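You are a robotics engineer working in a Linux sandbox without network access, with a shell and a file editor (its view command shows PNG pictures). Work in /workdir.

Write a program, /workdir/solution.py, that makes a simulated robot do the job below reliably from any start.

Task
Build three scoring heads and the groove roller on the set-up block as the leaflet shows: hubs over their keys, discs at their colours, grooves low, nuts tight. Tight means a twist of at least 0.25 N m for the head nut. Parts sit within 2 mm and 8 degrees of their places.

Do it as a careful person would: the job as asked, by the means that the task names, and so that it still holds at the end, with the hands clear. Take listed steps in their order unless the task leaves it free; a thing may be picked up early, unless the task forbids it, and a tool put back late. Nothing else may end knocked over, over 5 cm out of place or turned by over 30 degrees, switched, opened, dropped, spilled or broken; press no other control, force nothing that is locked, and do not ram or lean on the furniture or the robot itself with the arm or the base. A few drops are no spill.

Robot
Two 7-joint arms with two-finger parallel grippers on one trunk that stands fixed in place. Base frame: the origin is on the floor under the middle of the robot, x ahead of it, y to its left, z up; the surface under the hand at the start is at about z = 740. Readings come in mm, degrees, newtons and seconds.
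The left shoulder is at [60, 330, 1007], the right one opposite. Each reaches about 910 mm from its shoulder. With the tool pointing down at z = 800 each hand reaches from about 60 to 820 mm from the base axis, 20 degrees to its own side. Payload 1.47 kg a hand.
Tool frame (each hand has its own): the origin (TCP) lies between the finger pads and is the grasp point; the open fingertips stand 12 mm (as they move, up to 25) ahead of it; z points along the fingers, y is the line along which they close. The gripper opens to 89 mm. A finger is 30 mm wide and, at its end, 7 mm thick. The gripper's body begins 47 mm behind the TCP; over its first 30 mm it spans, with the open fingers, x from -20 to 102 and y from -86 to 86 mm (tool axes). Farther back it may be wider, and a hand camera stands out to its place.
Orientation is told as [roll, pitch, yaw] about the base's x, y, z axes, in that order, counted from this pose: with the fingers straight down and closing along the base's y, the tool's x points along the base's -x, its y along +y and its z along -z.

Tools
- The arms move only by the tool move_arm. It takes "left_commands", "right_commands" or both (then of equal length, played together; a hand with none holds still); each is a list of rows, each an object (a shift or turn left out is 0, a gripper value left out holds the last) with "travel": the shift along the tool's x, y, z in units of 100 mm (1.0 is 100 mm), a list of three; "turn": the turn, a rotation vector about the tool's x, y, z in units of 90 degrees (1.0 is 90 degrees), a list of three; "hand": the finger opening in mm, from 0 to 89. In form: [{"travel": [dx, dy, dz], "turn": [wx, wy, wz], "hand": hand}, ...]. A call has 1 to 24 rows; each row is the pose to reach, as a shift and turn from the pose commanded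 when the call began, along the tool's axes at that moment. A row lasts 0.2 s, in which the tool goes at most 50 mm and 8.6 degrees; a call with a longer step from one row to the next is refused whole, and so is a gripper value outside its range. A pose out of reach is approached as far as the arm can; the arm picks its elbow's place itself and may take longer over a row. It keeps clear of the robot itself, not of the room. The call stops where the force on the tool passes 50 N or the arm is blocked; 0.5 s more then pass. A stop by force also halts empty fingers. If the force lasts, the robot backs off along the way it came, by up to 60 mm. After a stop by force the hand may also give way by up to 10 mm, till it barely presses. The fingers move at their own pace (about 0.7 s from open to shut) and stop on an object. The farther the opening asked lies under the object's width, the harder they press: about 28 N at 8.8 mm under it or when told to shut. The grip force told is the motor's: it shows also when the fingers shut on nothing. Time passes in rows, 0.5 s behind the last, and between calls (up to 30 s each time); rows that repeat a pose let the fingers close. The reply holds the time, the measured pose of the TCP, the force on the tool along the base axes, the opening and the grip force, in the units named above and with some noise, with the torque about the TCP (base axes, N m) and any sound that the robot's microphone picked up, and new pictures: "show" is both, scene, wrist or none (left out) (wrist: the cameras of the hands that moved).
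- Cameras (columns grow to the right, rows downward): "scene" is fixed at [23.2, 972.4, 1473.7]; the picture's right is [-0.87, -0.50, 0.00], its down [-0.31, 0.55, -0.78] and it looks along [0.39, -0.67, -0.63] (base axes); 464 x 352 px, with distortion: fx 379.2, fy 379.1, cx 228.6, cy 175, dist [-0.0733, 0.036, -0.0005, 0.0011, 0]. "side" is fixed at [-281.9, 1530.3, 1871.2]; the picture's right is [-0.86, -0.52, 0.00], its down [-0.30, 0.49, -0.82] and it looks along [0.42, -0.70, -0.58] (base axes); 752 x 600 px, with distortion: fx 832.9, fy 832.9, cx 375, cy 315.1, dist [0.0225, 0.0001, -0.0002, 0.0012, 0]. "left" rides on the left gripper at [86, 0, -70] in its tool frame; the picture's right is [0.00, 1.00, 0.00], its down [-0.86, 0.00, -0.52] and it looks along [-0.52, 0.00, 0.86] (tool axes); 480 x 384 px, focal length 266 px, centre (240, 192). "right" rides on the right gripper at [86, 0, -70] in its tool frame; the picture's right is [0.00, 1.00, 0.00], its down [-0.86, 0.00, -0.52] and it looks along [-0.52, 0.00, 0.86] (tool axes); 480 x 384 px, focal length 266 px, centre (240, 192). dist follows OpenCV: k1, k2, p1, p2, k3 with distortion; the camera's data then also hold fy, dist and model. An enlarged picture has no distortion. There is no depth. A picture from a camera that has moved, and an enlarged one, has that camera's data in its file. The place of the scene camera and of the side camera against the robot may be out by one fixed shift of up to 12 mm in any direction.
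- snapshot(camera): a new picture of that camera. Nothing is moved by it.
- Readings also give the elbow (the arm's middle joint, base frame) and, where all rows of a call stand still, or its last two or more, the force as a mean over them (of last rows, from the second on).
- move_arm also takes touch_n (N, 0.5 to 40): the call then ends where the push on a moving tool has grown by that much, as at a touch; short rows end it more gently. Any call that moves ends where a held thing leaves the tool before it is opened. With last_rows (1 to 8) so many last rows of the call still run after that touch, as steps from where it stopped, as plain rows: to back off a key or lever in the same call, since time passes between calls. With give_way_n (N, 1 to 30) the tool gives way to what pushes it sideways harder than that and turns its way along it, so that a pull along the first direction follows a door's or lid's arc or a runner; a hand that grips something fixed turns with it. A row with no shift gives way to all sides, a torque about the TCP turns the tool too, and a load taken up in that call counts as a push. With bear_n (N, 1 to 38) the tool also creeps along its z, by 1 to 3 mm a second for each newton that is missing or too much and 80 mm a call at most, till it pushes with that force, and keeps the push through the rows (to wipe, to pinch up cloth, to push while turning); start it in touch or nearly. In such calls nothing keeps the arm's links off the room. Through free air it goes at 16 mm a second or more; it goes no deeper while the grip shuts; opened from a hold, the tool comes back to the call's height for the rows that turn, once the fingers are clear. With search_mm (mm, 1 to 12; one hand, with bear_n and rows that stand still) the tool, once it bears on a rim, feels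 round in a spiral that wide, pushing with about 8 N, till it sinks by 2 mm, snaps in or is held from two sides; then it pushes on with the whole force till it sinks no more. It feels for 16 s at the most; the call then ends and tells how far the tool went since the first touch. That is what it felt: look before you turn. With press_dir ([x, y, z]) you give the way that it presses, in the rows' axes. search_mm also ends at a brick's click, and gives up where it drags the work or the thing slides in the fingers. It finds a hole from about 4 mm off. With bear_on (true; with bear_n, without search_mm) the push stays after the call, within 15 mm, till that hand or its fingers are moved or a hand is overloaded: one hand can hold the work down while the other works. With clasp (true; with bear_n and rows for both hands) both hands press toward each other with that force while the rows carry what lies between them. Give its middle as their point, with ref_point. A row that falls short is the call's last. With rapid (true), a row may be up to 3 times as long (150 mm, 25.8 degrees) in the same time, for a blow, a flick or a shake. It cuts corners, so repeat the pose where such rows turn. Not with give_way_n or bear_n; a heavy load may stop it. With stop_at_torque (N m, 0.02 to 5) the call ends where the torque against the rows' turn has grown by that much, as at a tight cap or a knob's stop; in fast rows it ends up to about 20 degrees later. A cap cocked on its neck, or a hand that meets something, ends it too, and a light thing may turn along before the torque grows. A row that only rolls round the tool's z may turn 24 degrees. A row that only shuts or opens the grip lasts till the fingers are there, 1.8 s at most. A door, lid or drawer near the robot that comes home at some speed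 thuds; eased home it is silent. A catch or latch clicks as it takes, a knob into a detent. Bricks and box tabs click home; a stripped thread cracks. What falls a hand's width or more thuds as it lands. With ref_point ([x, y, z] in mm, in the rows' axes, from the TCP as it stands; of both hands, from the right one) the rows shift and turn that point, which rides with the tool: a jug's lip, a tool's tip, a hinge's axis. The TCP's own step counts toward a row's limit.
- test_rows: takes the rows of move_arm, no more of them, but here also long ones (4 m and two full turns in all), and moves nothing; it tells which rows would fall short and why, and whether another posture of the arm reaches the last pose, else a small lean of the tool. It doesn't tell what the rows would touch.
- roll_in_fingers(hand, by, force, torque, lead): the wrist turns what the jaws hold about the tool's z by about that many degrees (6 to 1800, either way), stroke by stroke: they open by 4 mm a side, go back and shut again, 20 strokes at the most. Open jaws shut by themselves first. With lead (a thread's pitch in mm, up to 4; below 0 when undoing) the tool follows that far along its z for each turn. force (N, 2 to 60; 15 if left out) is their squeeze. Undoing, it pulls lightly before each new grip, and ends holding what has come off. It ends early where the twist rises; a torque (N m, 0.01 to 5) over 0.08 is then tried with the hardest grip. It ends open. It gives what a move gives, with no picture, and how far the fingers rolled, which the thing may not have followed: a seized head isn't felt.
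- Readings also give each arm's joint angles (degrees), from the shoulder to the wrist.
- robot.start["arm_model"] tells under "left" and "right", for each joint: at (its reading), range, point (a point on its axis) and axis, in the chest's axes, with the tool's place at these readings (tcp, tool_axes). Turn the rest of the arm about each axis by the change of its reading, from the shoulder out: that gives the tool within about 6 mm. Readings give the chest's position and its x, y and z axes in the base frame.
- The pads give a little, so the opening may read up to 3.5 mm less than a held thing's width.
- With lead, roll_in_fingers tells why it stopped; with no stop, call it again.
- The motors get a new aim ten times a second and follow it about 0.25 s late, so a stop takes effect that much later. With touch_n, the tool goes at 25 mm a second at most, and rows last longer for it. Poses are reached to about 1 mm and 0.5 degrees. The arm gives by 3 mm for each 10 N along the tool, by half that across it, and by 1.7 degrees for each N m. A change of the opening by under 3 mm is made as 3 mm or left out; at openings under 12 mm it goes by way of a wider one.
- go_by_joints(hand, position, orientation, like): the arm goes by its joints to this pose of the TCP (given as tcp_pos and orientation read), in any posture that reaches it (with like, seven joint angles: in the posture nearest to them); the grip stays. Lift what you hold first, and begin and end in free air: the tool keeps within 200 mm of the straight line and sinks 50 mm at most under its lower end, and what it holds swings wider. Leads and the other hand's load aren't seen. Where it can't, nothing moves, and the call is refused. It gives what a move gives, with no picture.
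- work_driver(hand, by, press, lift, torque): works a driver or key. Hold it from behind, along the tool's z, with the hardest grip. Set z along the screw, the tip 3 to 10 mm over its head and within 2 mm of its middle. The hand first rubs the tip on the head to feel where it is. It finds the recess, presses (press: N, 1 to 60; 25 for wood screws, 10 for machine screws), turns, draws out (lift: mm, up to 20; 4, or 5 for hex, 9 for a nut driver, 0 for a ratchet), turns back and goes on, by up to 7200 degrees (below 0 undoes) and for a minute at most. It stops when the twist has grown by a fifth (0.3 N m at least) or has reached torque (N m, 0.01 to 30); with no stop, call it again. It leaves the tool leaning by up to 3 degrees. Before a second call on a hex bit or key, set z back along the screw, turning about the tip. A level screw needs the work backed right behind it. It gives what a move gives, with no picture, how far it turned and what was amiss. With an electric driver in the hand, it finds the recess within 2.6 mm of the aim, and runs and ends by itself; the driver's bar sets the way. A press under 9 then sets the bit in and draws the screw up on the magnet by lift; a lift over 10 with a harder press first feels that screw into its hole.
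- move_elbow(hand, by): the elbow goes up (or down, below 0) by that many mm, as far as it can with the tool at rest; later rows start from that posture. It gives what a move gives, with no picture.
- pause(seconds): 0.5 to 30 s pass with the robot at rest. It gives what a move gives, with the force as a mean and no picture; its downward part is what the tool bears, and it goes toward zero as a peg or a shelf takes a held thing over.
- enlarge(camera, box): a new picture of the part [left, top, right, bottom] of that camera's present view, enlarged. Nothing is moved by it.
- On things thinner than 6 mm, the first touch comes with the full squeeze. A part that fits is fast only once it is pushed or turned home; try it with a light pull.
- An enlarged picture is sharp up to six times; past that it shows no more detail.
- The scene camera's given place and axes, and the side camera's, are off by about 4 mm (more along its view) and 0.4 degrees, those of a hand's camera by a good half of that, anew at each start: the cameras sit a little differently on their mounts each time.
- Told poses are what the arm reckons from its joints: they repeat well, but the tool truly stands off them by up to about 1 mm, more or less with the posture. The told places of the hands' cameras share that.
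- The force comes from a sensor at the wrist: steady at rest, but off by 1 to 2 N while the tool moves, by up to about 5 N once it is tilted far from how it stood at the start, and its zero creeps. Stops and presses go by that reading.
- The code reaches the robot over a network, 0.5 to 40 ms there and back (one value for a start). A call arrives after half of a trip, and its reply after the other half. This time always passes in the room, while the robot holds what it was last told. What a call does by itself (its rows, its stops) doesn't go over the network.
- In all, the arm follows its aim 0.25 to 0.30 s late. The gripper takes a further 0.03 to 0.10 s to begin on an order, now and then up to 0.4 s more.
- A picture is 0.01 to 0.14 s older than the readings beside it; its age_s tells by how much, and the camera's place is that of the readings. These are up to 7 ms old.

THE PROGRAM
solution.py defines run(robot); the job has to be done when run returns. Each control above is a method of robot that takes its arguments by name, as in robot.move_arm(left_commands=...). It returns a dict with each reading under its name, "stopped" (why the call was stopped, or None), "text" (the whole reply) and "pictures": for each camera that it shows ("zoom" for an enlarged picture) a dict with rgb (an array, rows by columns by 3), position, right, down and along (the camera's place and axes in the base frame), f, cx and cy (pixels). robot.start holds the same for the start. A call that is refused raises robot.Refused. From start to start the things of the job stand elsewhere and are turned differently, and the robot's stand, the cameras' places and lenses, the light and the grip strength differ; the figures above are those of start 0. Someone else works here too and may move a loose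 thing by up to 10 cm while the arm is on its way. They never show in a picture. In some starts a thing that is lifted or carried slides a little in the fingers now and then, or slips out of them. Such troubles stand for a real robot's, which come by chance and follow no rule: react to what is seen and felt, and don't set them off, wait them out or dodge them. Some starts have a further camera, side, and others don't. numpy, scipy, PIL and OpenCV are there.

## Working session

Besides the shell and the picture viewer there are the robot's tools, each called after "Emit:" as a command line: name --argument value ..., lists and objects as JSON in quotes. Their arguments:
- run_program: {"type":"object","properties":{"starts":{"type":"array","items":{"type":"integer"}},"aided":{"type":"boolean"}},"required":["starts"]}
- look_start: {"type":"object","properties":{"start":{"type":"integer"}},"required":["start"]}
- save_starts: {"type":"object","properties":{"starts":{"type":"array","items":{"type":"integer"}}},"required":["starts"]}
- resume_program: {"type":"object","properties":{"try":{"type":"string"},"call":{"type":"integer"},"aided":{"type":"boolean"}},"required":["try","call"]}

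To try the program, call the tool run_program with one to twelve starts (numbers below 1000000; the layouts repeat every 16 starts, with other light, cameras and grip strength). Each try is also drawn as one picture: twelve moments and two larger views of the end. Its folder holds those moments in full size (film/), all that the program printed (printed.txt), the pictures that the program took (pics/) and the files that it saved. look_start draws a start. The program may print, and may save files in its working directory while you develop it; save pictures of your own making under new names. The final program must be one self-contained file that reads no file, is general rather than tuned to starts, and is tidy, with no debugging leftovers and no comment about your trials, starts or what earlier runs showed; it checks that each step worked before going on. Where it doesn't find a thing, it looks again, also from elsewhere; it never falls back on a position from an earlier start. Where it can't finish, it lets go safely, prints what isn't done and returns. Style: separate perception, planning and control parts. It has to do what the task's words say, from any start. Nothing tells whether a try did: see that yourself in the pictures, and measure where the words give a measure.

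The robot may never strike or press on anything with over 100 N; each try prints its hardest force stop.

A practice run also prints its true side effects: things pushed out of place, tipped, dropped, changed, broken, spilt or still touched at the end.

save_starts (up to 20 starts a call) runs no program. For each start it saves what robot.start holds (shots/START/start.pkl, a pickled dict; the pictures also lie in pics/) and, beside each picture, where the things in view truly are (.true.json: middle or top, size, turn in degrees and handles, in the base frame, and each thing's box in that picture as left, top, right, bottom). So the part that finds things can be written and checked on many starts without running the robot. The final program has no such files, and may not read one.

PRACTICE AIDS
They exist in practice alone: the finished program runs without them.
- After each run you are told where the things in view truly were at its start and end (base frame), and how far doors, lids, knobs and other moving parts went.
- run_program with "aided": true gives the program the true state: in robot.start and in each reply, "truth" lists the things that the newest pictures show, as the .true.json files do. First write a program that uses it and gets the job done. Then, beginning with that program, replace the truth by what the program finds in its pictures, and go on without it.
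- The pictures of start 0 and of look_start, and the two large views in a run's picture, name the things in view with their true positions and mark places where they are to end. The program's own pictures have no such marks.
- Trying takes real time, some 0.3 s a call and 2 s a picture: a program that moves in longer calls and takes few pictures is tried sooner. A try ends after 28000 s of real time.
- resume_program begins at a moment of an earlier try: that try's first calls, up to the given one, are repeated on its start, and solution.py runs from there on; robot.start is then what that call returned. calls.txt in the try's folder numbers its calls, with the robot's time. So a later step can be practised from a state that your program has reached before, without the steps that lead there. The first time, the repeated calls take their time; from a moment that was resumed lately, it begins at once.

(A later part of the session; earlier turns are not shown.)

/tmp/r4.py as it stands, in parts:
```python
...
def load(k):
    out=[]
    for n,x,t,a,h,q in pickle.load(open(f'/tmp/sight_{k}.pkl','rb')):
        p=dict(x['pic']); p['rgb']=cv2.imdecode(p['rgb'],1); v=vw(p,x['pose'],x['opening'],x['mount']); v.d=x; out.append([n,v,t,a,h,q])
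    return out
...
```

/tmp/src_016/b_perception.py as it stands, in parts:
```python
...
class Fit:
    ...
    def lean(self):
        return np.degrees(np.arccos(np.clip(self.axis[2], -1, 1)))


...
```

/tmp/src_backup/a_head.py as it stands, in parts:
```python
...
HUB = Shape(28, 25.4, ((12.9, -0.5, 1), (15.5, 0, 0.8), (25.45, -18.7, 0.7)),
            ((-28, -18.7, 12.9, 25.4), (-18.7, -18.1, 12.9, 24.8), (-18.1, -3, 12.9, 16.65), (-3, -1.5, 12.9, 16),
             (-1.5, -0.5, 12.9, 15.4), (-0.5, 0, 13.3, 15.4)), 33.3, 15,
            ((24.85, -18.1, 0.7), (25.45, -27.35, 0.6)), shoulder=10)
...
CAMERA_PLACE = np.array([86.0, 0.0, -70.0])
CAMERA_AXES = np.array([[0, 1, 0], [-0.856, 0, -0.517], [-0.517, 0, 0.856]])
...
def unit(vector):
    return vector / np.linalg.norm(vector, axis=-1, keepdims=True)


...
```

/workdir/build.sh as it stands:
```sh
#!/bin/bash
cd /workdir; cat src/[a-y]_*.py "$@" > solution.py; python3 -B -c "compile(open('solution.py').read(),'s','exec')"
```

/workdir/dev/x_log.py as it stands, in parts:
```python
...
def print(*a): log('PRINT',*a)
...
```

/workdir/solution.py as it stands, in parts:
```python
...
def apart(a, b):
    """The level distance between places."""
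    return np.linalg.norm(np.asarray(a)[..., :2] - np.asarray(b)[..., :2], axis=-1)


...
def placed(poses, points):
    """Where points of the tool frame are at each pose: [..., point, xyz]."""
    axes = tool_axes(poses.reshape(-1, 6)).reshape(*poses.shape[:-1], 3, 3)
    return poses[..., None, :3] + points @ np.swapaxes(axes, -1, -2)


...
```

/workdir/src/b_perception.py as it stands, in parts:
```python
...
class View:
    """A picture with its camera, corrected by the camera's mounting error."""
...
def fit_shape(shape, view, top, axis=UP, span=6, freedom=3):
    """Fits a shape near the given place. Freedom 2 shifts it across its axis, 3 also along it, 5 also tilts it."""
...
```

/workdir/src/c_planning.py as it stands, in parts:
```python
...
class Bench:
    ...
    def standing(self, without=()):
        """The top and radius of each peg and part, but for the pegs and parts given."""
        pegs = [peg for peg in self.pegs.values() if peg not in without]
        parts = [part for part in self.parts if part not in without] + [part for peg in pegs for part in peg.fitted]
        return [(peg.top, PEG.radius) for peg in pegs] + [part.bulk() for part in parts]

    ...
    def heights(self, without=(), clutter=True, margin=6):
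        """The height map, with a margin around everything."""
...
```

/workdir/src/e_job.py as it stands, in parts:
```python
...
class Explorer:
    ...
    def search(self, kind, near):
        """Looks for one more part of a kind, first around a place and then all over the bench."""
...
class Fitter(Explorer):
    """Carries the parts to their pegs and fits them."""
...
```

View /tmp/a.png

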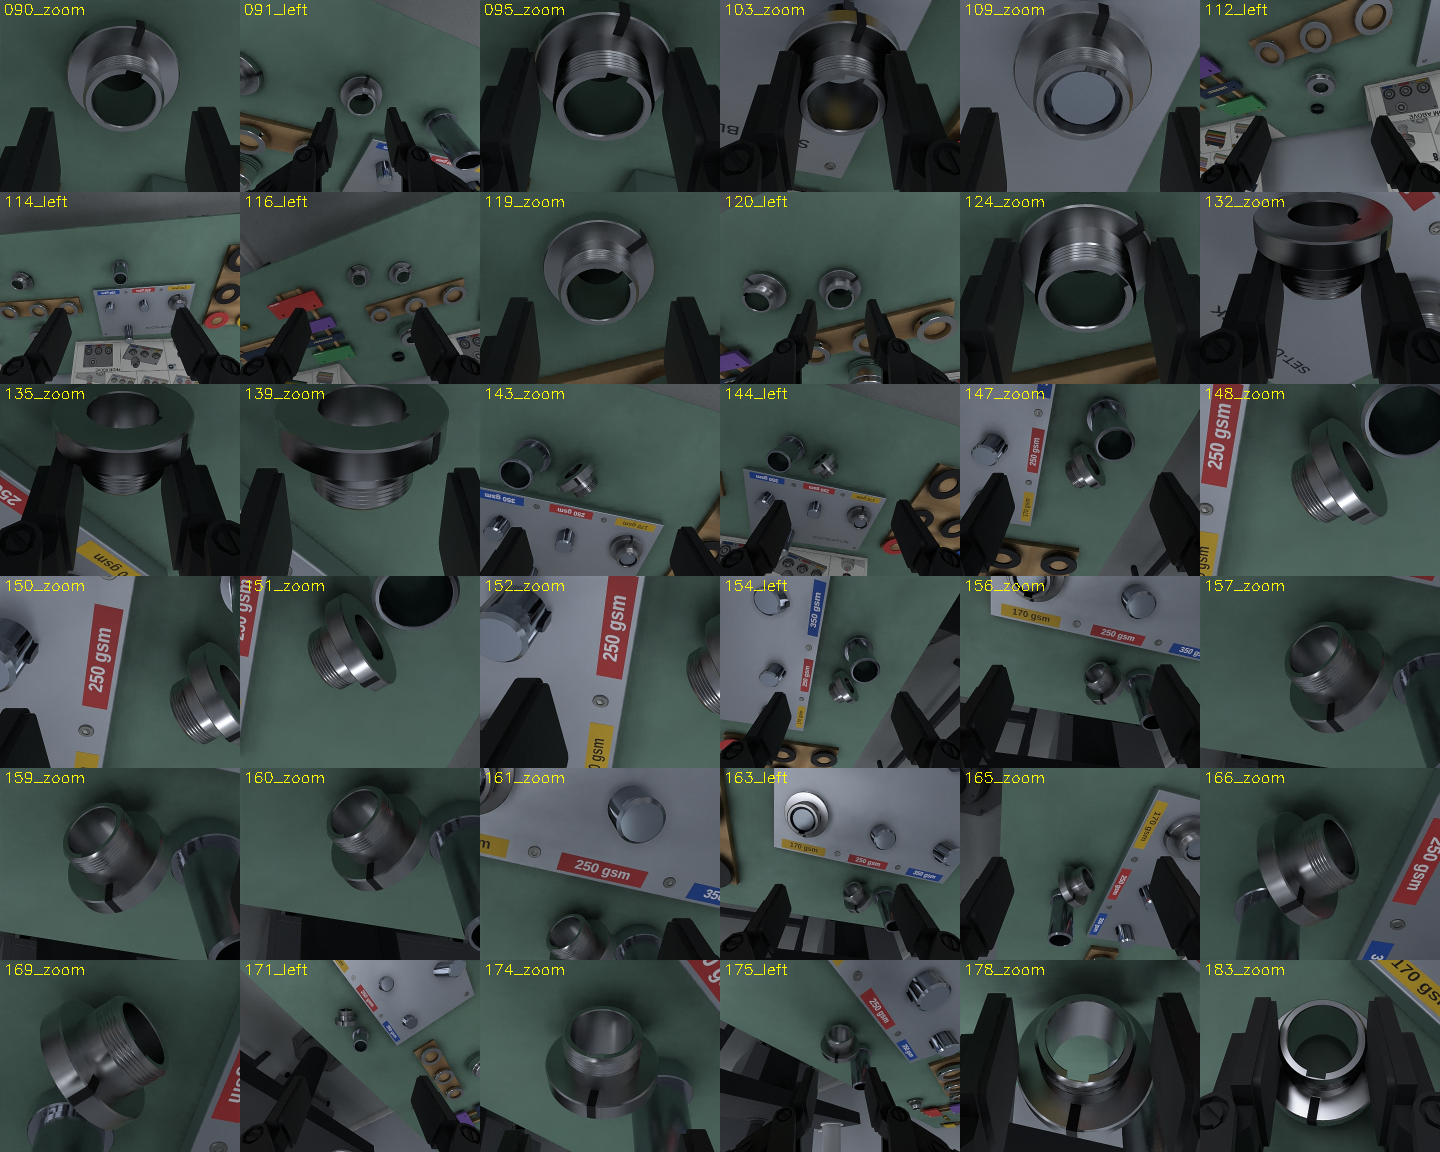

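View /tmp/b.png

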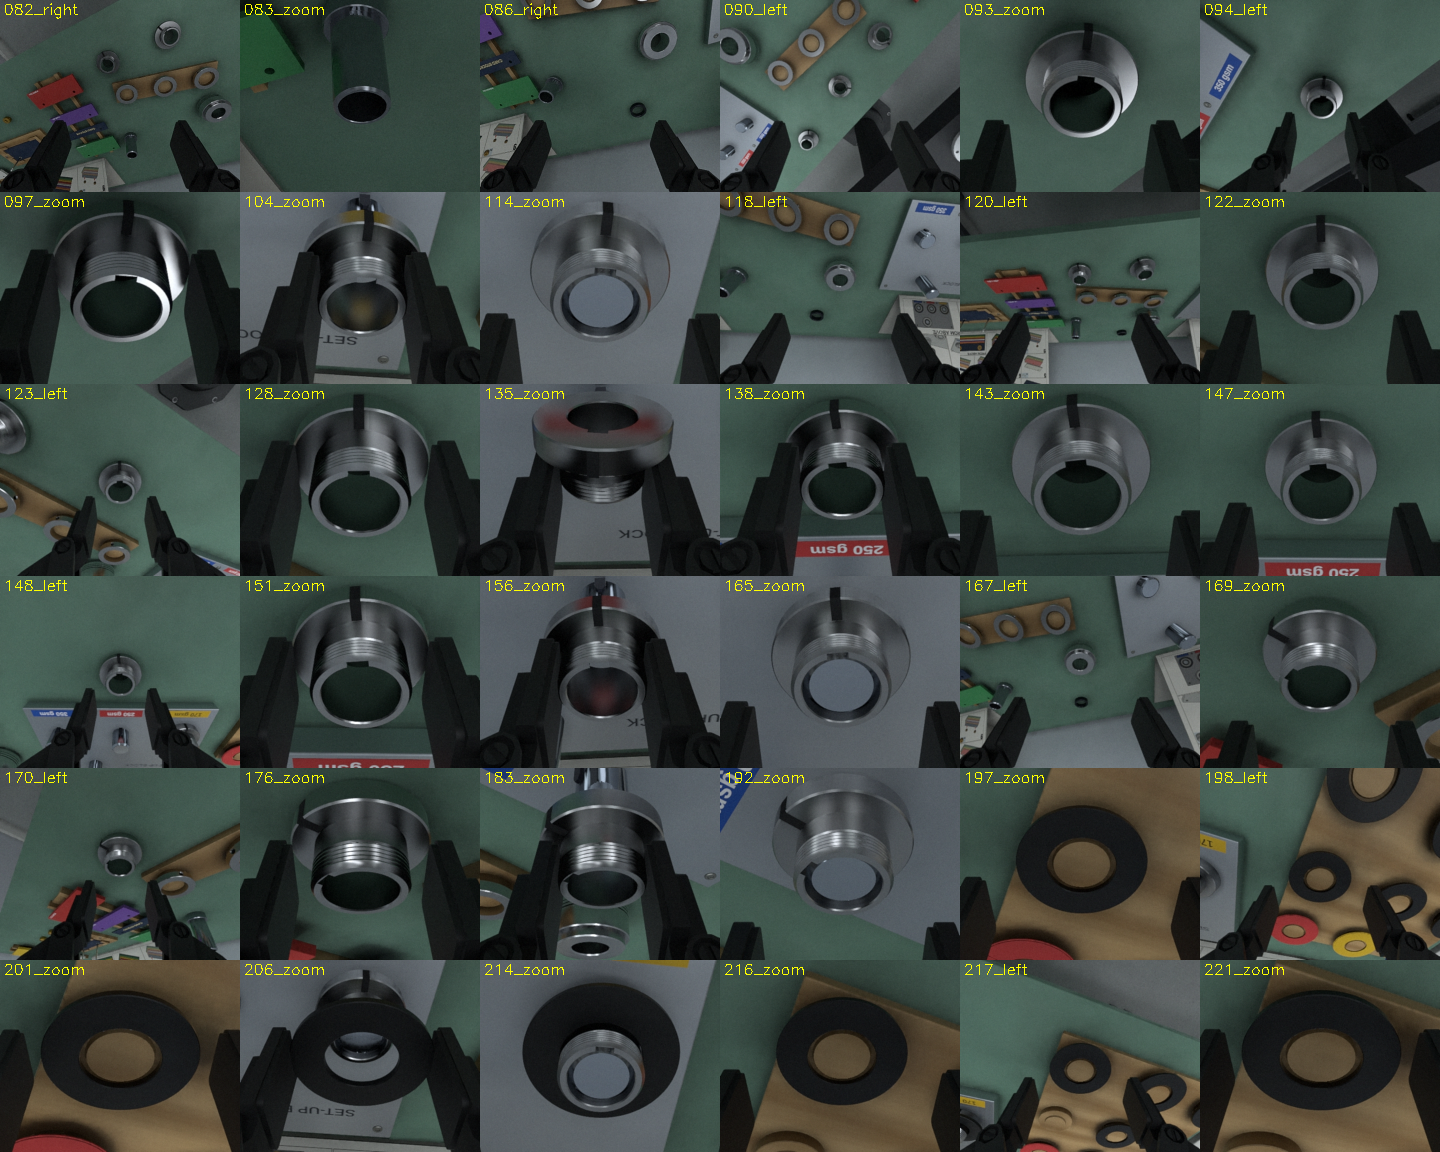

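```bash
cd /workdir && cp solution.py dev/final_029.py && ls dev && cat dev/x_log.py && sed -n 105,135p runs/029_start204/calls.txt | tr '\n' ';'; echo; sed -n 100,130p runs/029_start209/calls.txt | tr '\n' ';'
```

```text
base.py
ed.py
exp.py
final_029.py
fit0.py
kin0.py
lib.py
meas.py
mont.py
ortho.py
show.py
sum.py
x_bundle.py
x_drop.py
x_gather.py
x_log.py
x_tip.py


# ---- development logging (not part of the final program) ----
import re, functools, pickle, traceback
_LOG=open('log.txt','w',buffering=1); _S=dict(n=0,pic=0,truth={},clock=0,depth=0,views=[])
_NAMES={'head hub':'hub','head washer':'washer','yellow head disc':'yellow disc','red head disc':'red disc','blue head disc':'blue disc','head nut':'nut','bearing sleeve':'sleeve','groove roller':'roller','end collar':'collar'}
def _f(x):
    if isinstance(x,np.ndarray): return '['+' '.join('%.1f'%v for v in x.ravel()[:9])+']' if np.abs(x).max()>1.01 else '['+' '.join('%.3f'%v for v in x.ravel()[:9])+']'
    if isinstance(x,(float,np.floating)): return '%.2f'%x
    if isinstance(x,Hand): return x.side
    if isinstance(x,Kind): return x.name
    if isinstance(x,Shape): return next((k.name.split()[-1] for k in KINDS.values() if k.shape is x),'peg')
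    if isinstance(x,Peg): return x.name+'-peg'
    if isinstance(x,Part): return x.kind.name+_f(x.top)+('ax'+_f(x.axis) if lean_of(x.axis)>2 else '')+(' key%.0f'%x.keyway if x.keyway is not None else '')
    if isinstance(x,Fit): return 'fit%s %slean%.1f q%.2f'%(_f(x.top),'ax'+_f(x.axis)+' ' if lean_of(x.axis)>.01 else '',lean_of(x.axis),x.quality)
    if isinstance(x,View): return 'V%s'%getattr(x,'no','')
    if isinstance(x,Hold): return 'hold%s ax%s'%(_f(x.top),_f(x.axis))
    if isinstance(x,Carry): return 'carry c%.1f %s %s yaw%.0f -> %s yaw%.0f'%(x.cost,_f(x.hold.part),_f(x.hold),x.pick_yaw,_f(x.goal),x.goal_yaw)
    if isinstance(x,(tuple,list)): return '('+', '.join(_f(v) for v in x[:4])+')'
    if isinstance(x,dict): return '{'+', '.join('%s:%s'%(k,_f(v)) for k,v in x.items())+'}'
    if isinstance(x,(Bench,ArmModel,Explorer)): return ''
    return str(x)
def log(*a): _LOG.write('%4d %6.1f %s%s\n'%(_S['n'],_S['clock'],' '*_S['depth'],' '.join(v if isinstance(v,str) else _f(v) for v in a)))
def _trace(owner,name,enter=False,after=None):
    fn=owner[name] if isinstance(owner,dict) else getattr(owner,name,None)
    if fn is None: return
    @functools.wraps(fn)
    def w(*a,**k):
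        args=re.sub(' +',' ',' '.join(_f(v) for v in a))
        if enter: log('>'+name,args); _S['depth']+=1
        try: r=fn(*a,**k)
        except Exception as e:
            log('!'+name,'' if enter else args,repr(e)); raise
        finally: _S['depth']-=enter
        if not enter or after: log(name,'' if enter else args,'=',r,after(*a) if after else '')
        return r
    if isinstance(owner,dict): owner[name]=w
    else: setattr(owner,name,w)
_st=lambda h,*a:'pose%s F%s M%.2f open%.1f'%(_f(h.pose),_f(h.reading('ft_force')),h.reading('moment')[2],h.opening)
for _n in ('fit','pick','slide_on','set_down','bring_nearer','look_for_fallen','put_aside','search','tighten','measure_pegs','calibrate_right','look_for_parts','recover','stand_up','let_go','take_off','press_home','work_in'): _trace(Fitter,_n,True)
for _n in ('inspect','check_others','is_seated','feel_height','note','measure_twist'): _trace(Fitter,_n)
_trace(Fitter,'measure_hold',after=lambda s,h,*a:_f(h.hold))
for _n in ('lower','set_opening','wiggle'): _trace(Hand,_n,after=_st)
_trace(Hand,'settle',after=lambda h,p,*a:'miss'+_f(h.pose-p))
for _n in ('fit_leaning','fit_held','identify','keyway_direction','plan_carry','solve_mount'): _trace(globals(),_n)
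_view=Hand.view
def _v(self,picture,calibrated=True):
    v=_view(self,picture,calibrated); v.no=len(_S['views']); _S['views'].append(dict(pic={k:(cv2.imencode('.png',x)[1] if k=='rgb' else x) for k,x in picture.items()},pose=self.pose,opening=self.opening,mount=self.mount*calibrated,truth=_S.get('last_truth'),call=_S['n'])); return v
Hand.view=_v
class _Robot:
    def __init__(s,r): s._r=r; s.start=r.start; s.Refused=r.Refused
    def __getattr__(s,name):
        def call(**k):
            r=getattr(s._r,name)(**k); _S['n']+=1; _S['clock']=r.get('clock',_S['clock'])
            if r.get('truth'): _S['last_truth']=[(_NAMES[t['name']],t['centre'],t['yaw'],t['tilt']) for t in r['truth'] if t['name'] in _NAMES]
            extra=[l for l in r['text'].split('\n') if l and 'joints allow' not in l and not l.startswith(('left_','right_','chest','clock','pictures','picture'))] if name not in('enlarge','snapshot') else []
            if r.get('stopped') and 'left the tool' in r['stopped']: log('SLIP',_f(np.array(r['left_tcp_pos'])),_f(np.array(r['right_tcp_pos'])))
            if extra or r.get('stopped'): log('  ~'+name,_f(np.array(r['left_tcp_pos'])) if name=='roll_in_fingers' else '',' | '.join(extra)[:330].replace('the force on the tool changed by as much as was asked; the commanded pose now lies on the row\'s line','TOUCH'))
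            return r
        return call
def print(*a): log('PRINT',*a)
_run=run
def run(robot):
    try: _run(_Robot(robot))
    except Exception: log(traceback.format_exc()); raise
    finally: log('end'); pickle.dump(_S['views'],open('views.pkl','wb'))
105 137.4 s move_arm;106 139.7 s move_arm;107 139.8 s enlarge;108 141.4 s move_arm;109 142.4 s move_arm;110 147.2 s move_arm;111 151.9 s move_arm;112 152.9 s move_arm;113 152.9 s enlarge;114 158.0 s move_arm;115 158.1 s enlarge;116 159.9 s move_arm;117 162.1 s move_arm;118 163.5 s move_arm;119 164.9 s move_arm;120 164.9 s enlarge;121 165.9 s move_arm;122 167.9 s move_arm;123 168.0 s enlarge;124 168.1 s snapshot;125 169.3 s move_arm;126 171.7 s move_arm;127 171.7 s enlarge;128 173.3 s move_arm;129 174.3 s move_arm;130 178.4 s move_arm;131 178.4 s enlarge;132 180.3 s move_arm;133 181.3 s move_arm;134 182.3 s move_arm;135 183.3 s move_arm;
100 132.8 s snapshot;101 133.9 s move_arm;102 134.9 s move_arm;103 137.3 s move_arm;104 137.3 s enlarge;105 138.7 s move_arm;106 139.8 s move_arm;107 144.7 s move_arm;108 149.4 s move_arm;109 153.3 s move_arm;110 153.3 s enlarge;111 158.9 s move_arm;112 158.9 s enlarge;113 163.2 s move_arm;114 165.4 s move_arm;115 166.7 s move_arm;116 166.8 s enlarge;117 168.0 s move_arm;118 171.1 s move_arm;119 171.1 s enlarge;120 177.7 s snapshot;121 181.9 s move_arm;122 181.9 s enlarge;123 189.0 s enlarge;124 193.9 s enlarge;125 198.8 s enlarge;126 203.2 s enlarge;127 207.6 s snapshot;128 211.8 s move_arm;129 211.9 s enlarge;130 218.4 s enlarge;
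```

```bash
cd /workdir && cat > dev/x_route.py <<'EOF'

# ---- development: record low routes, stop after the hubs ----
_ROUTES=[]
_plr=plan_low_route
def plan_low_route(arm,bench,hold,start,goal,clearance=6):
    r=_plr(arm,bench,hold,start,goal,clearance)
    _ROUTES.append(dict(call=_S['n'],kind=hold.part.kind.name,top=hold.top.copy(),axis=hold.axis.copy(),start=start,goal=goal,poses=r,standing=bench.standing(),bosses=bench.bosses,z=bench.z,heights=bench.heights()))
    pickle.dump(_ROUTES,open('routes.pkl','wb'))
    return r
_steps=leaflet_steps
def leaflet_steps(): return _steps()[:3]
Fitter.inspect=lambda self: []
EOF
./build.sh dev/x_log.py dev/x_route.py
```

```text
(no output)
```

Emit:
run_program --starts '[204,209]' --aided true

```text
start 204: the program ran to its end; ended at 216 s after 144 calls; force stops 0; side effects: none; picture: runs/030_start204/film.png
truly, at the start (base frame, mm): head hub middle [408.0, -71.0, 754.0], turned 35.0 degrees; head washer middle [413.0, 489.0, 759.0], turned -92.0 degrees; yellow head disc middle [606.0, 384.0, 758.0], turned -92.0 degrees; head washer middle [410.0, 391.0, 759.0], turned -92.0 degrees; head hub middle [431.0, -227.0, 754.0], turned -60.0 degrees; head washer middle [406.0, 293.0, 759.0], turned -92.0 degrees; red head disc middle [602.0, 286.0, 758.0], turned -22.0 degrees; head washer middle [511.0, 485.0, 759.0], turned -92.0 degrees; head hub middle [433.0, -358.0, 754.0], turned -88.0 degrees; head washer middle [508.0, 387.0, 759.0], turned -92.0 degrees; blue head disc middle [609.0, 482.0, 758.0], turned 48.0 degrees; head washer middle [504.0, 289.0, 759.0], turned -92.0 degrees; bearing sleeve middle [671.0, -399.0, 773.0], turned 160.0 degrees; groove roller middle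 [640.0, -164.0, 760.0], turned -85.0 degrees; end collar middle [806.0, -221.0, 746.0], turned -62.0 degrees; head nut middle [546.0, -174.0, 761.0], turned -100.0 degrees
truly, at the end (base frame, mm): head hub middle [547.0, 164.0, 768.0], turned -89.0 degrees; head washer middle [413.0, 489.0, 759.0], turned -92.0 degrees; yellow head disc middle [606.0, 384.0, 758.0], turned -92.0 degrees; head washer middle [410.0, 391.0, 759.0], turned -92.0 degrees; head hub middle [547.0, 70.0, 768.0], turned -89.0 degrees; head washer middle [406.0, 293.0, 759.0], turned -92.0 degrees; red head disc middle [602.0, 286.0, 758.0], turned -22.0 degrees; head washer middle [511.0, 485.0, 759.0], turned -92.0 degrees; head hub middle [547.0, -24.0, 768.0], turned -91.0 degrees; head washer middle [508.0, 387.0, 759.0], turned -92.0 degrees; blue head disc middle [609.0, 482.0, 758.0], turned 48.0 degrees; head washer middle [504.0, 289.0, 759.0], turned -92.0 degrees; bearing sleeve middle [671.0, -399.0, 773.0], turned 160.0 degrees; groove roller middle [640.0, -164.0, 760.0], turned -85.0 degrees; end collar middle [806.0, -221.0, 746.0], turned -62.0 degrees; head nut middle [546.0, -174.0, 761.0], turned -100.0 degrees

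start 209: the program ran to its end; ended at 207 s after 139 calls; force stops 0; side effects: none; picture: runs/030_start209/film.png
truly, at the start (base frame, mm): head hub middle [533.0, -4.0, 754.0], turned -87.0 degrees; head washer middle [536.0, 592.0, 759.0], turned -91.0 degrees; yellow head disc middle [730.0, 492.0, 758.0], turned -91.0 degrees; head washer middle [534.0, 494.0, 759.0], turned -91.0 degrees; head hub middle [553.0, -144.0, 754.0], turned -159.0 degrees; head washer middle [533.0, 396.0, 759.0], turned -91.0 degrees; red head disc middle [729.0, 394.0, 758.0], turned -21.0 degrees; head washer middle [634.0, 591.0, 759.0], turned -91.0 degrees; head hub middle [528.0, -232.0, 754.0], turned -70.0 degrees; head washer middle [632.0, 493.0, 759.0], turned -91.0 degrees; blue head disc middle [732.0, 590.0, 758.0], turned 49.0 degrees; head washer middle [631.0, 395.0, 759.0], turned -91.0 degrees; bearing sleeve middle [538.0, 113.0, 773.0], turned 39.0 degrees; groove roller middle [742.0, -158.0, 760.0], turned -75.0 degrees; end collar middle [861.0, -213.0, 746.0], turned -82.0 degrees; head nut middle [645.0, -42.0, 761.0], turned -90.0 degrees
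truly, at the end (base frame, mm): head hub middle [647.0, 264.0, 768.0], turned -90.0 degrees; head washer middle [536.0, 592.0, 759.0], turned -91.0 degrees; yellow head disc middle [730.0, 492.0, 758.0], turned -91.0 degrees; head washer middle [534.0, 494.0, 759.0], turned -91.0 degrees; head hub middle [647.0, 170.0, 768.0], turned -91.0 degrees; head washer middle [533.0, 396.0, 759.0], turned -91.0 degrees; red head disc middle [729.0, 394.0, 758.0], turned -21.0 degrees; head washer middle [634.0, 591.0, 759.0], turned -91.0 degrees; head hub middle [647.0, 76.0, 768.0], turned -90.0 degrees; head washer middle [632.0, 493.0, 759.0], turned -91.0 degrees; blue head disc middle [732.0, 590.0, 758.0], turned 49.0 degrees; head washer middle [631.0, 395.0, 759.0], turned -91.0 degrees; bearing sleeve middle [538.0, 113.0, 773.0], turned 39.0 degrees; groove roller middle [742.0, -158.0, 760.0], turned -75.0 degrees; end collar middle [861.0, -213.0, 746.0], turned -82.0 degrees; head nut middle [645.0, -42.0, 761.0], turned -90.0 degrees
```

```bash
cd /workdir && cp dev/final_029.py solution.py && for s in 204 209; do echo == $s; grep -E ">fit|measure_hold|PRINT|SLIP|fit_held|plan_carry" runs/030_start$s/log.txt | cut -c1-230; done; cat > /tmp/r.py <<'EOF'
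import pickle,sys,numpy as np
sys.path.insert(0,'/workdir/dev'); sys.dont_write_bytecode=True
from final_029 import *
np.set_printoptions(precision=1,suppress=True,linewidth=200)
run,k=sys.argv[1],int(sys.argv[2])
R=pickle.load(open(f'/workdir/runs/{run}/routes.pkl','rb'))
print([(r['call'],r['kind']) for r in R])
r=R[k]; print('hold',r['top'],r['axis']); 
poses=np.vstack([r['start'],r['poses']])
tops=placed(poses,r['top'][None])[:,0]
for p,t in zip(poses,tops):
    near=min(r['standing'],key=lambda s:apart(s[0],t)-s[1])
    print(p,'foot',t-[0,0,28],'near',near[0],'gap %.1f'%(apart(near[0],t)-near[1]-25.4),'dz %.1f'%(t[2]-28-near[0][2]))
EOF
python3 /tmp/r.py 030_start204 1
```

```text
== 204
  73   87.7 >fit  hub yellow-peg
  73   87.7  plan_carry  hub[407.3 -69.9 768.0] key-55 ([546.9 164.6 782.1]) (0, -8, -15, 8) yellow-peg = carry c1.4 hub[407.3 -69.9 768.0] key-55 hold[0.0 0.0 9.8] ax[0.000 0.000 -1.000] yaw131 -> [546.9 164.6 782.1] yaw6 
  87  114.3   fit_held hub V50 [547.3 164.8 816.7] [0.000 0.000 1.000] = fit[547.4 164.9 815.9] lean0.0 q0.76 
  87  114.3   measure_hold  left = True hold[0.0 0.1 10.5] ax[0.000 0.000 -1.000]
  94  125.8 >fit  hub red-peg
  94  125.8  plan_carry  hub[432.6 -226.1 768.0] key-150 ([546.9 70.4 781.9]) (0, -8, -15, 8) red-peg = carry c0.4 hub[432.6 -226.1 768.0] key-150 hold[0.0 0.0 9.8] ax[0.000 0.000 -1.000] yaw29 -> [546.9 70.4 781.9] yaw-3 
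 112  155.6   fit_held hub V57 [547.6 70.4 814.7] [0.000 0.005 1.000] = fit[548.4 70.6 814.3] ax[0.000 0.005 1.000] lean0.3 q0.70 
 112  155.6   measure_hold  left = True hold[-0.8 0.2 10.7] ax[0.000 -0.000 -1.000]
 120  167.9 >fit  hub blue-peg
 120  167.9  plan_carry  hub[433.9 -356.7 768.0] key-178 ([546.9 -23.6 782.1]) (0, -8, -15, 8) blue-peg = carry c8.7 hub[433.9 -356.7 768.0] key-178 hold[2.0 0.0 12.6] ax[-0.259 0.000 -0.966] yaw289 -> [546.9 -23.6 782.1] yaw289 
 136  198.9   fit_held hub V63 [547.2 -23.7 817.8] [0.003 -0.003 1.000] = fit[547.0 -24.7 817.1] ax[0.003 -0.003 1.000] lean0.2 q0.74 
 136  198.9   measure_hold  left = True hold[1.1 -0.5 12.8] ax[-0.261 -0.000 -0.965]
 141  208.2 PRINT All parts are fitted.
== 209
  69   81.7 >fit  hub yellow-peg
  69   81.7  plan_carry  hub[532.4 -4.5 767.8] key-177 ([646.7 263.9 781.7]) (0, -8, -15, 8) yellow-peg = carry c0.0 hub[532.4 -4.5 767.8] key-177 hold[0.0 0.0 9.8] ax[0.000 0.000 -1.000] yaw20 -> [646.7 263.9 781.7] yaw19 
  85  110.7   fit_held hub V46 [645.5 264.0 815.5] [0.002 0.004 1.000] = fit[646.4 264.5 815.3] ax[0.002 0.004 1.000] lean0.3 q0.76 
  85  110.7   measure_hold  left = True hold[0.4 0.2 10.2] ax[0.000 0.000 -1.000]
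  90  120.6 >fit  hub red-peg
  90  120.6  plan_carry  hub[552.8 -141.8 767.8] key111 ([646.5 169.9 781.8]) (0, -8, -15, 8) red-peg = carry c1.4 hub[552.8 -141.8 767.8] key111 hold[0.0 0.0 9.8] ax[0.000 0.000 -1.000] yaw-19 -> [646.5 169.9 781.8] yaw50 
 109  154.9   fit_held hub V54 [646.8 169.6 816.5] [-0.005 -0.000 1.000] = fit[645.9 169.7 815.9] ax[-0.005 -0.000 1.000] lean0.3 q0.79 
 109  154.9   measure_hold  left = True hold[-0.4 0.8 10.2] ax[-0.000 -0.000 -1.000]
 114  164.1 >fit  hub blue-peg
 114  164.1  plan_carry  hub[527.4 -229.2 767.8] key-160 ([646.8 75.9 781.7]) (0, -8, -15, 8) blue-peg = carry c1.8 hub[527.4 -229.2 767.8] key-160 hold[0.9 0.0 11.6] ax[-0.139 0.000 -0.990] yaw15 -> [646.8 75.9 781.7] yaw-3 
 129  189.3   fit_held hub V60 [646.4 77.1 815.1] [-0.001 0.004 1.000] = fit[646.3 77.0 814.7] ax[-0.001 0.004 1.000] lean0.2 q0.76 
 129  189.3   measure_hold  left = True hold[0.1 -0.1 11.3] ax[-0.144 -0.000 -0.990]
 137  202.0 PRINT All parts are fitted.
[(84, 'hub'), (108, 'hub'), (132, 'hub')]
hold [-0.  -0.  10.3] [ 0.  0. -1.]
[ 430.2 -226.5  785.9    0.3    0.    28.6] foot [ 430.2 -226.4  747.6] near [ 531.2 -260.5  765. ] gap 56.3 dz -17.4
[ 430.2 -226.5  784.4    0.3    0.    28.6] foot [ 430.2 -226.4  746.1] near [ 531.2 -260.5  765. ] gap 56.3 dz -18.9
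[ 433.3 -217.1  784.4    0.3    0.    27.8] foot [ 433.3 -217.   746.1] near [ 531.2 -260.5  765. ] gap 56.8 dz -18.9
[ 436.5 -207.7  784.4    0.3    0.    26.9] foot [ 436.5 -207.6  746.1] near [ 531.2 -260.5  765. ] gap 58.2 dz -18.9
[ 439.6 -198.3  784.4    0.3    0.    26.1] foot [ 439.6 -198.2  746.1] near [ 545.5 -173.4  765. ] gap 58.5 dz -18.9
[ 442.7 -188.8  784.4    0.3    0.    25.3] foot [ 442.7 -188.8  746.1] near [ 545.5 -173.4  765. ] gap 53.6 dz -18.9
[ 445.9 -179.4  784.4    0.3    0.    24.4] foot [ 445.9 -179.4  746.1] near [ 545.5 -173.4  765. ] gap 49.5 dz -18.9
[ 449.  -170.   784.4    0.3    0.    23.6] foot [ 449.  -170.   746.1] near [ 545.5 -173.4  765. ] gap 46.3 dz -18.9
[ 450.2 -160.3  784.4    0.2    0.    22.8] foot [ 450.2 -160.2  746.1] near [ 545.5 -173.4  765. ] gap 45.9 dz -18.9
[ 450.2 -150.4  784.4    0.2    0.    21.9] foot [ 450.2 -150.3  746.1] near [ 545.5 -173.4  765. ] gap 47.8 dz -18.9
[ 450.2 -140.4  784.4    0.2    0.    21.1] foot [ 450.2 -140.4  746.1] near [ 545.5 -173.4  765. ] gap 50.6 dz -18.9
[ 450.2 -130.5  784.4    0.2    0.    20.3] foot [ 450.2 -130.5  746.1] near [ 545.5 -173.4  765. ] gap 54.3 dz -18.9
[ 450.2 -120.6  784.4    0.2    0.    19.4] foot [ 450.2 -120.5  746.1] near [ 545.5 -173.4  765. ] gap 58.7 dz -18.9
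[ 450.2 -110.7  784.4    0.2    0.    18.6] foot [ 450.2 -110.6  746.1] near [ 545.5 -173.4  765. ] gap 63.9 dz -18.9
[ 450.2 -100.7  784.4    0.2    0.    17.8] foot [ 450.2 -100.7  746.1] near [ 545.5 -173.4  765. ] gap 69.6 dz -18.9
[450.2 -90.8 784.4   0.2   0.   16.9] foot [450.2 -90.8 746.1] near [ 545.5 -173.4  765. ] gap 75.9 dz -18.9
[450.2 -80.9 784.4   0.2   0.   16.1] foot [450.2 -80.8 746.1] near [546.9 -23.6 779.1] gap 74.3 dz -33.0
[450.2 -71.  784.4   0.2   0.   15.3] foot [450.2 -70.9 746.1] near [546.9 -23.6 779.1] gap 69.5 dz -33.0
[450.2 -61.  784.4   0.2   0.   14.4] foot [450.2 -61.  746.1] near [546.9 -23.6 779.1] gap 65.6 dz -33.0
[450.2 -51.1 784.4   0.2   0.   13.6] foot [450.2 -51.1 746.1] near [546.9 -23.6 779.1] gap 62.4 dz -33.0
[450.2 -41.2 784.4   0.1   0.   12.8] foot [450.2 -41.2 746.1] near [546.9 -23.6 779.1] gap 60.2 dz -33.0
[450.2 -31.3 784.4   0.1   0.   11.9] foot [450.2 -31.2 746.1] near [546.9 -23.6 779.1] gap 58.9 dz -33.0
[450.2 -21.3 784.4   0.1   0.   11.1] foot [450.2 -21.3 746.1] near [546.9 -23.6 779.1] gap 58.6 dz -33.0
[450.2 -11.4 784.4   0.1   0.   10.3] foot [450.2 -11.4 746.1] near [546.9 -23.6 779.1] gap 59.4 dz -33.0
[450.2  -1.5 784.4   0.1   0.    9.4] foot [450.2  -1.5 746.1] near [546.9 -23.6 779.1] gap 61.1 dz -33.1
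[450.2   8.4 784.3   0.1   0.    8.6] foot [450.2   8.5 746.1] near [546.9 -23.6 779.1] gap 63.8 dz -33.1
[450.2  18.4 784.3   0.1   0.    7.8] foot [450.2  18.4 746.1] near [546.9 -23.6 779.1] gap 67.3 dz -33.1
[450.2  28.3 784.3   0.1   0.    6.9] foot [450.2  28.3 746.1] near [546.9  70.4 778.9] gap 67.4 dz -32.8
[454.4  35.6 798.3   0.1   0.    6.1] foot [454.4  35.6 760. ] near [546.9  70.4 778.9] gap 60.8 dz -18.9
[463.2  40.1 798.3   0.1   0.    5.3] foot [463.2  40.1 760. ] near [546.9  70.4 778.9] gap 50.9 dz -18.9
[472.1  44.5 798.3   0.1   0.    4.4] foot [472.1  44.5 760. ] near [546.9  70.4 778.9] gap 41.1 dz -18.9
[481.   48.9 798.3   0.1   0.    3.6] foot [481.  49. 760.] near [546.9  70.4 778.9] gap 31.2 dz -18.9
[489.9  53.4 803.2   0.    0.    2.8] foot [489.9  53.4 764.9] near [546.9  70.4 778.9] gap 21.4 dz -14.0
[499.4  56.3 823.2   0.    0.    1.9] foot [499.4  56.3 784.9] near [546.9  70.4 778.9] gap 11.5 dz 6.0
[508.9  59.1 823.2   0.    0.    1.1] foot [508.9  59.1 784.9] near [546.9  70.4 778.9] gap 1.6 dz 6.0
[518.4  61.9 823.2   0.    0.    0.3] foot [518.4  61.9 784.9] near [546.9  70.4 778.9] gap -8.3 dz 6.0
[527.9  64.8 823.2   0.    0.   -0.6] foot [527.9  64.8 784.9] near [546.9  70.4 778.9] gap -18.3 dz 6.0
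[537.4  67.6 823.2   0.    0.   -1.4] foot [537.4  67.6 784.9] near [546.9  70.4 778.9] gap -28.2 dz 6.0
[546.9  70.4 823.2   0.    0.   -2.2] foot [546.9  70.4 784.9] near [546.9  70.4 778.9] gap -38.1 dz 6.0
[546.9  70.4 826.2   0.    0.   -2.2] foot [546.9  70.4 787.9] near [546.9  70.4 778.9] gap -38.1 dz 9.0
```

```bash
cd /workdir && cat runs/029_start204/pics/138_zoom.json | head -c 700; echo; cat > /tmp/m.py <<'EOF'
import sys,json,cv2,numpy as np
sys.path.insert(0,'/workdir/dev'); sys.dont_write_bytecode=True
from final_029 import *
np.set_printoptions(precision=2,suppress=True,linewidth=200)
def load(run,n):
    j=json.load(open(f'/workdir/runs/{run}/pics/{n}.json')); j=j.get('camera',j) if isinstance(j.get('camera'),dict) else j
    pic={k:np.array(j[k],float) for k in ('position','right','down','along')}; pic.update({k:j[k] for k in ('f','cx','cy')})
    pic['rgb']=cv2.imread(f'/workdir/runs/{run}/pics/{n}.png')[...,::-1].copy(); return pic
def tool(pic):
    C=np.stack([pic['right'],pic['down'],pic['along']],1); A=C@CAMERA_AXES
    return pic['position']-A@CAMERA_PLACE,A
def meas(run,n,shape,top,axis=(0,0,-1)):
    pic=load(run,n); p,A=tool(pic); v=View(pic,np.zeros(6))
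    best=max((fit_shape(shape,v,p+A@(np.array(top)+[0,0,dz]),unit(A@np.array(axis,float)),8,freedom=3) for dz in (-4,0,4,8,12)),key=lambda f:f.quality)
    print(run,n,'tcp',p,'top in tool',(best.top-p)@A,'q%.2f'%best.quality)
if __name__=='__main__':
    for n in ('097_zoom','104_zoom','128_zoom','138_zoom','151_zoom','156_zoom'): meas('029_start204',n,HUB,[0,0,10])
EOF
python3 /tmp/m.py
```

```text
{"position": [355.3, 72.3, 857.4], "right": [0.0306, 0.9995, -0.001], "down": [0.8556, -0.0257, 0.517], "along": [0.5168, -0.0166, -0.8559], "f": 624.0, "cx": 240.0, "cy": 46.8, "age_s": 0.045}
029_start204 097_zoom tcp [407.22 -71.15 778.48] top in tool [-0.15  0.46  8.66] q0.73
029_start204 104_zoom tcp [546.6  164.47 826.67] top in tool [-0.4   0.86  8.85] q0.68
029_start204 128_zoom tcp [ 429.43 -225.79  778.17] top in tool [-1.43 -0.24  8.29] q0.80
029_start204 138_zoom tcp [441.27  69.61 787.41] top in tool [-3.38  0.85 15.2 ] q0.71
029_start204 151_zoom tcp [443.18  68.95 778.28] top in tool [0.67 0.96 8.4 ] q0.77
029_start204 156_zoom tcp [548.41  70.04 826.61] top in tool [0.48 0.86 8.66] q0.63
```

```bash
cd /workdir && python3 - <<'EOF'
import glob,re,numpy as np
num=r'\[([-\d. ]+)\]'
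n=0
for f in sorted(glob.glob('runs/0[12]*_start*/log.txt')):
    out=[]
    for l in open(f):
        m=re.search(r'fit_held (\w+) V\d+ '+num+' '+num+r'.*= fit'+num+r'.*lean([\d.]+) q([\d.]+)',l)
        if m:
            n+=1
            e=np.array(m[2].split(),float); g=np.array(m[4].split(),float); d=g-e
            if abs(d[2])>2.2 or np.hypot(*d[:2])>2.5 or float(m[5])>5: out.append('%s dz%.1f dxy%.1f lean%s q%s'%(m[1],d[2],np.hypot(*d[:2]),m[5],m[6]))
        if 'SLIP' in l: out.append('SLIP')
    if out: print(f.split('/')[1],out)
print(n)
EOF
```

```text
017_start20 ['SLIP', 'SLIP']
018_start0 ['hub dz-4.5 dxy1.6 lean19.6 q0.47', 'hub dz4.7 dxy12.0 lean6.9 q0.37', 'hub dz5.0 dxy11.2 lean6.0 q0.40', 'SLIP', 'disc dz-2.8 dxy1.2 lean5.9 q0.90', 'washer dz-2.8 dxy1.4 lean0.1 q0.76']
021_start0 ['collar dz2.2 dxy0.6 lean0.3 q0.88']
021_start5 ['disc dz-2.5 dxy0.4 lean0.9 q0.90', 'SLIP', 'SLIP', 'SLIP', 'SLIP']
022_start0 ['SLIP']
022_start5 ['washer dz-2.3 dxy0.6 lean0.8 q0.67', 'disc dz-2.3 dxy0.9 lean0.1 q0.90', 'SLIP', 'sleeve dz-2.1 dxy2.6 lean0.4 q0.63']
023_start5 ['disc dz-2.5 dxy1.3 lean0.9 q0.93', 'disc dz-2.6 dxy0.8 lean0.9 q0.89']
024_start103 ['hub dz-6.9 dxy1.4 lean0.8 q0.73', 'SLIP', 'SLIP']
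024_start105 ['nut dz-2.5 dxy1.3 lean0.7 q0.77']
025_start109 ['hub dz-5.2 dxy2.8 lean0.6 q0.71']
025_start110 ['SLIP', 'roller dz-3.7 dxy0.9 lean0.2 q0.70', 'roller dz-6.0 dxy0.5 lean0.5 q0.80', 'SLIP']
025_start111 ['sleeve dz3.5 dxy0.7 lean0.3 q0.76']
027_start107 ['roller dz0.4 dxy3.3 lean0.4 q0.20']
027_start114 ['hub dz-5.2 dxy1.1 lean0.5 q0.78']
379
```

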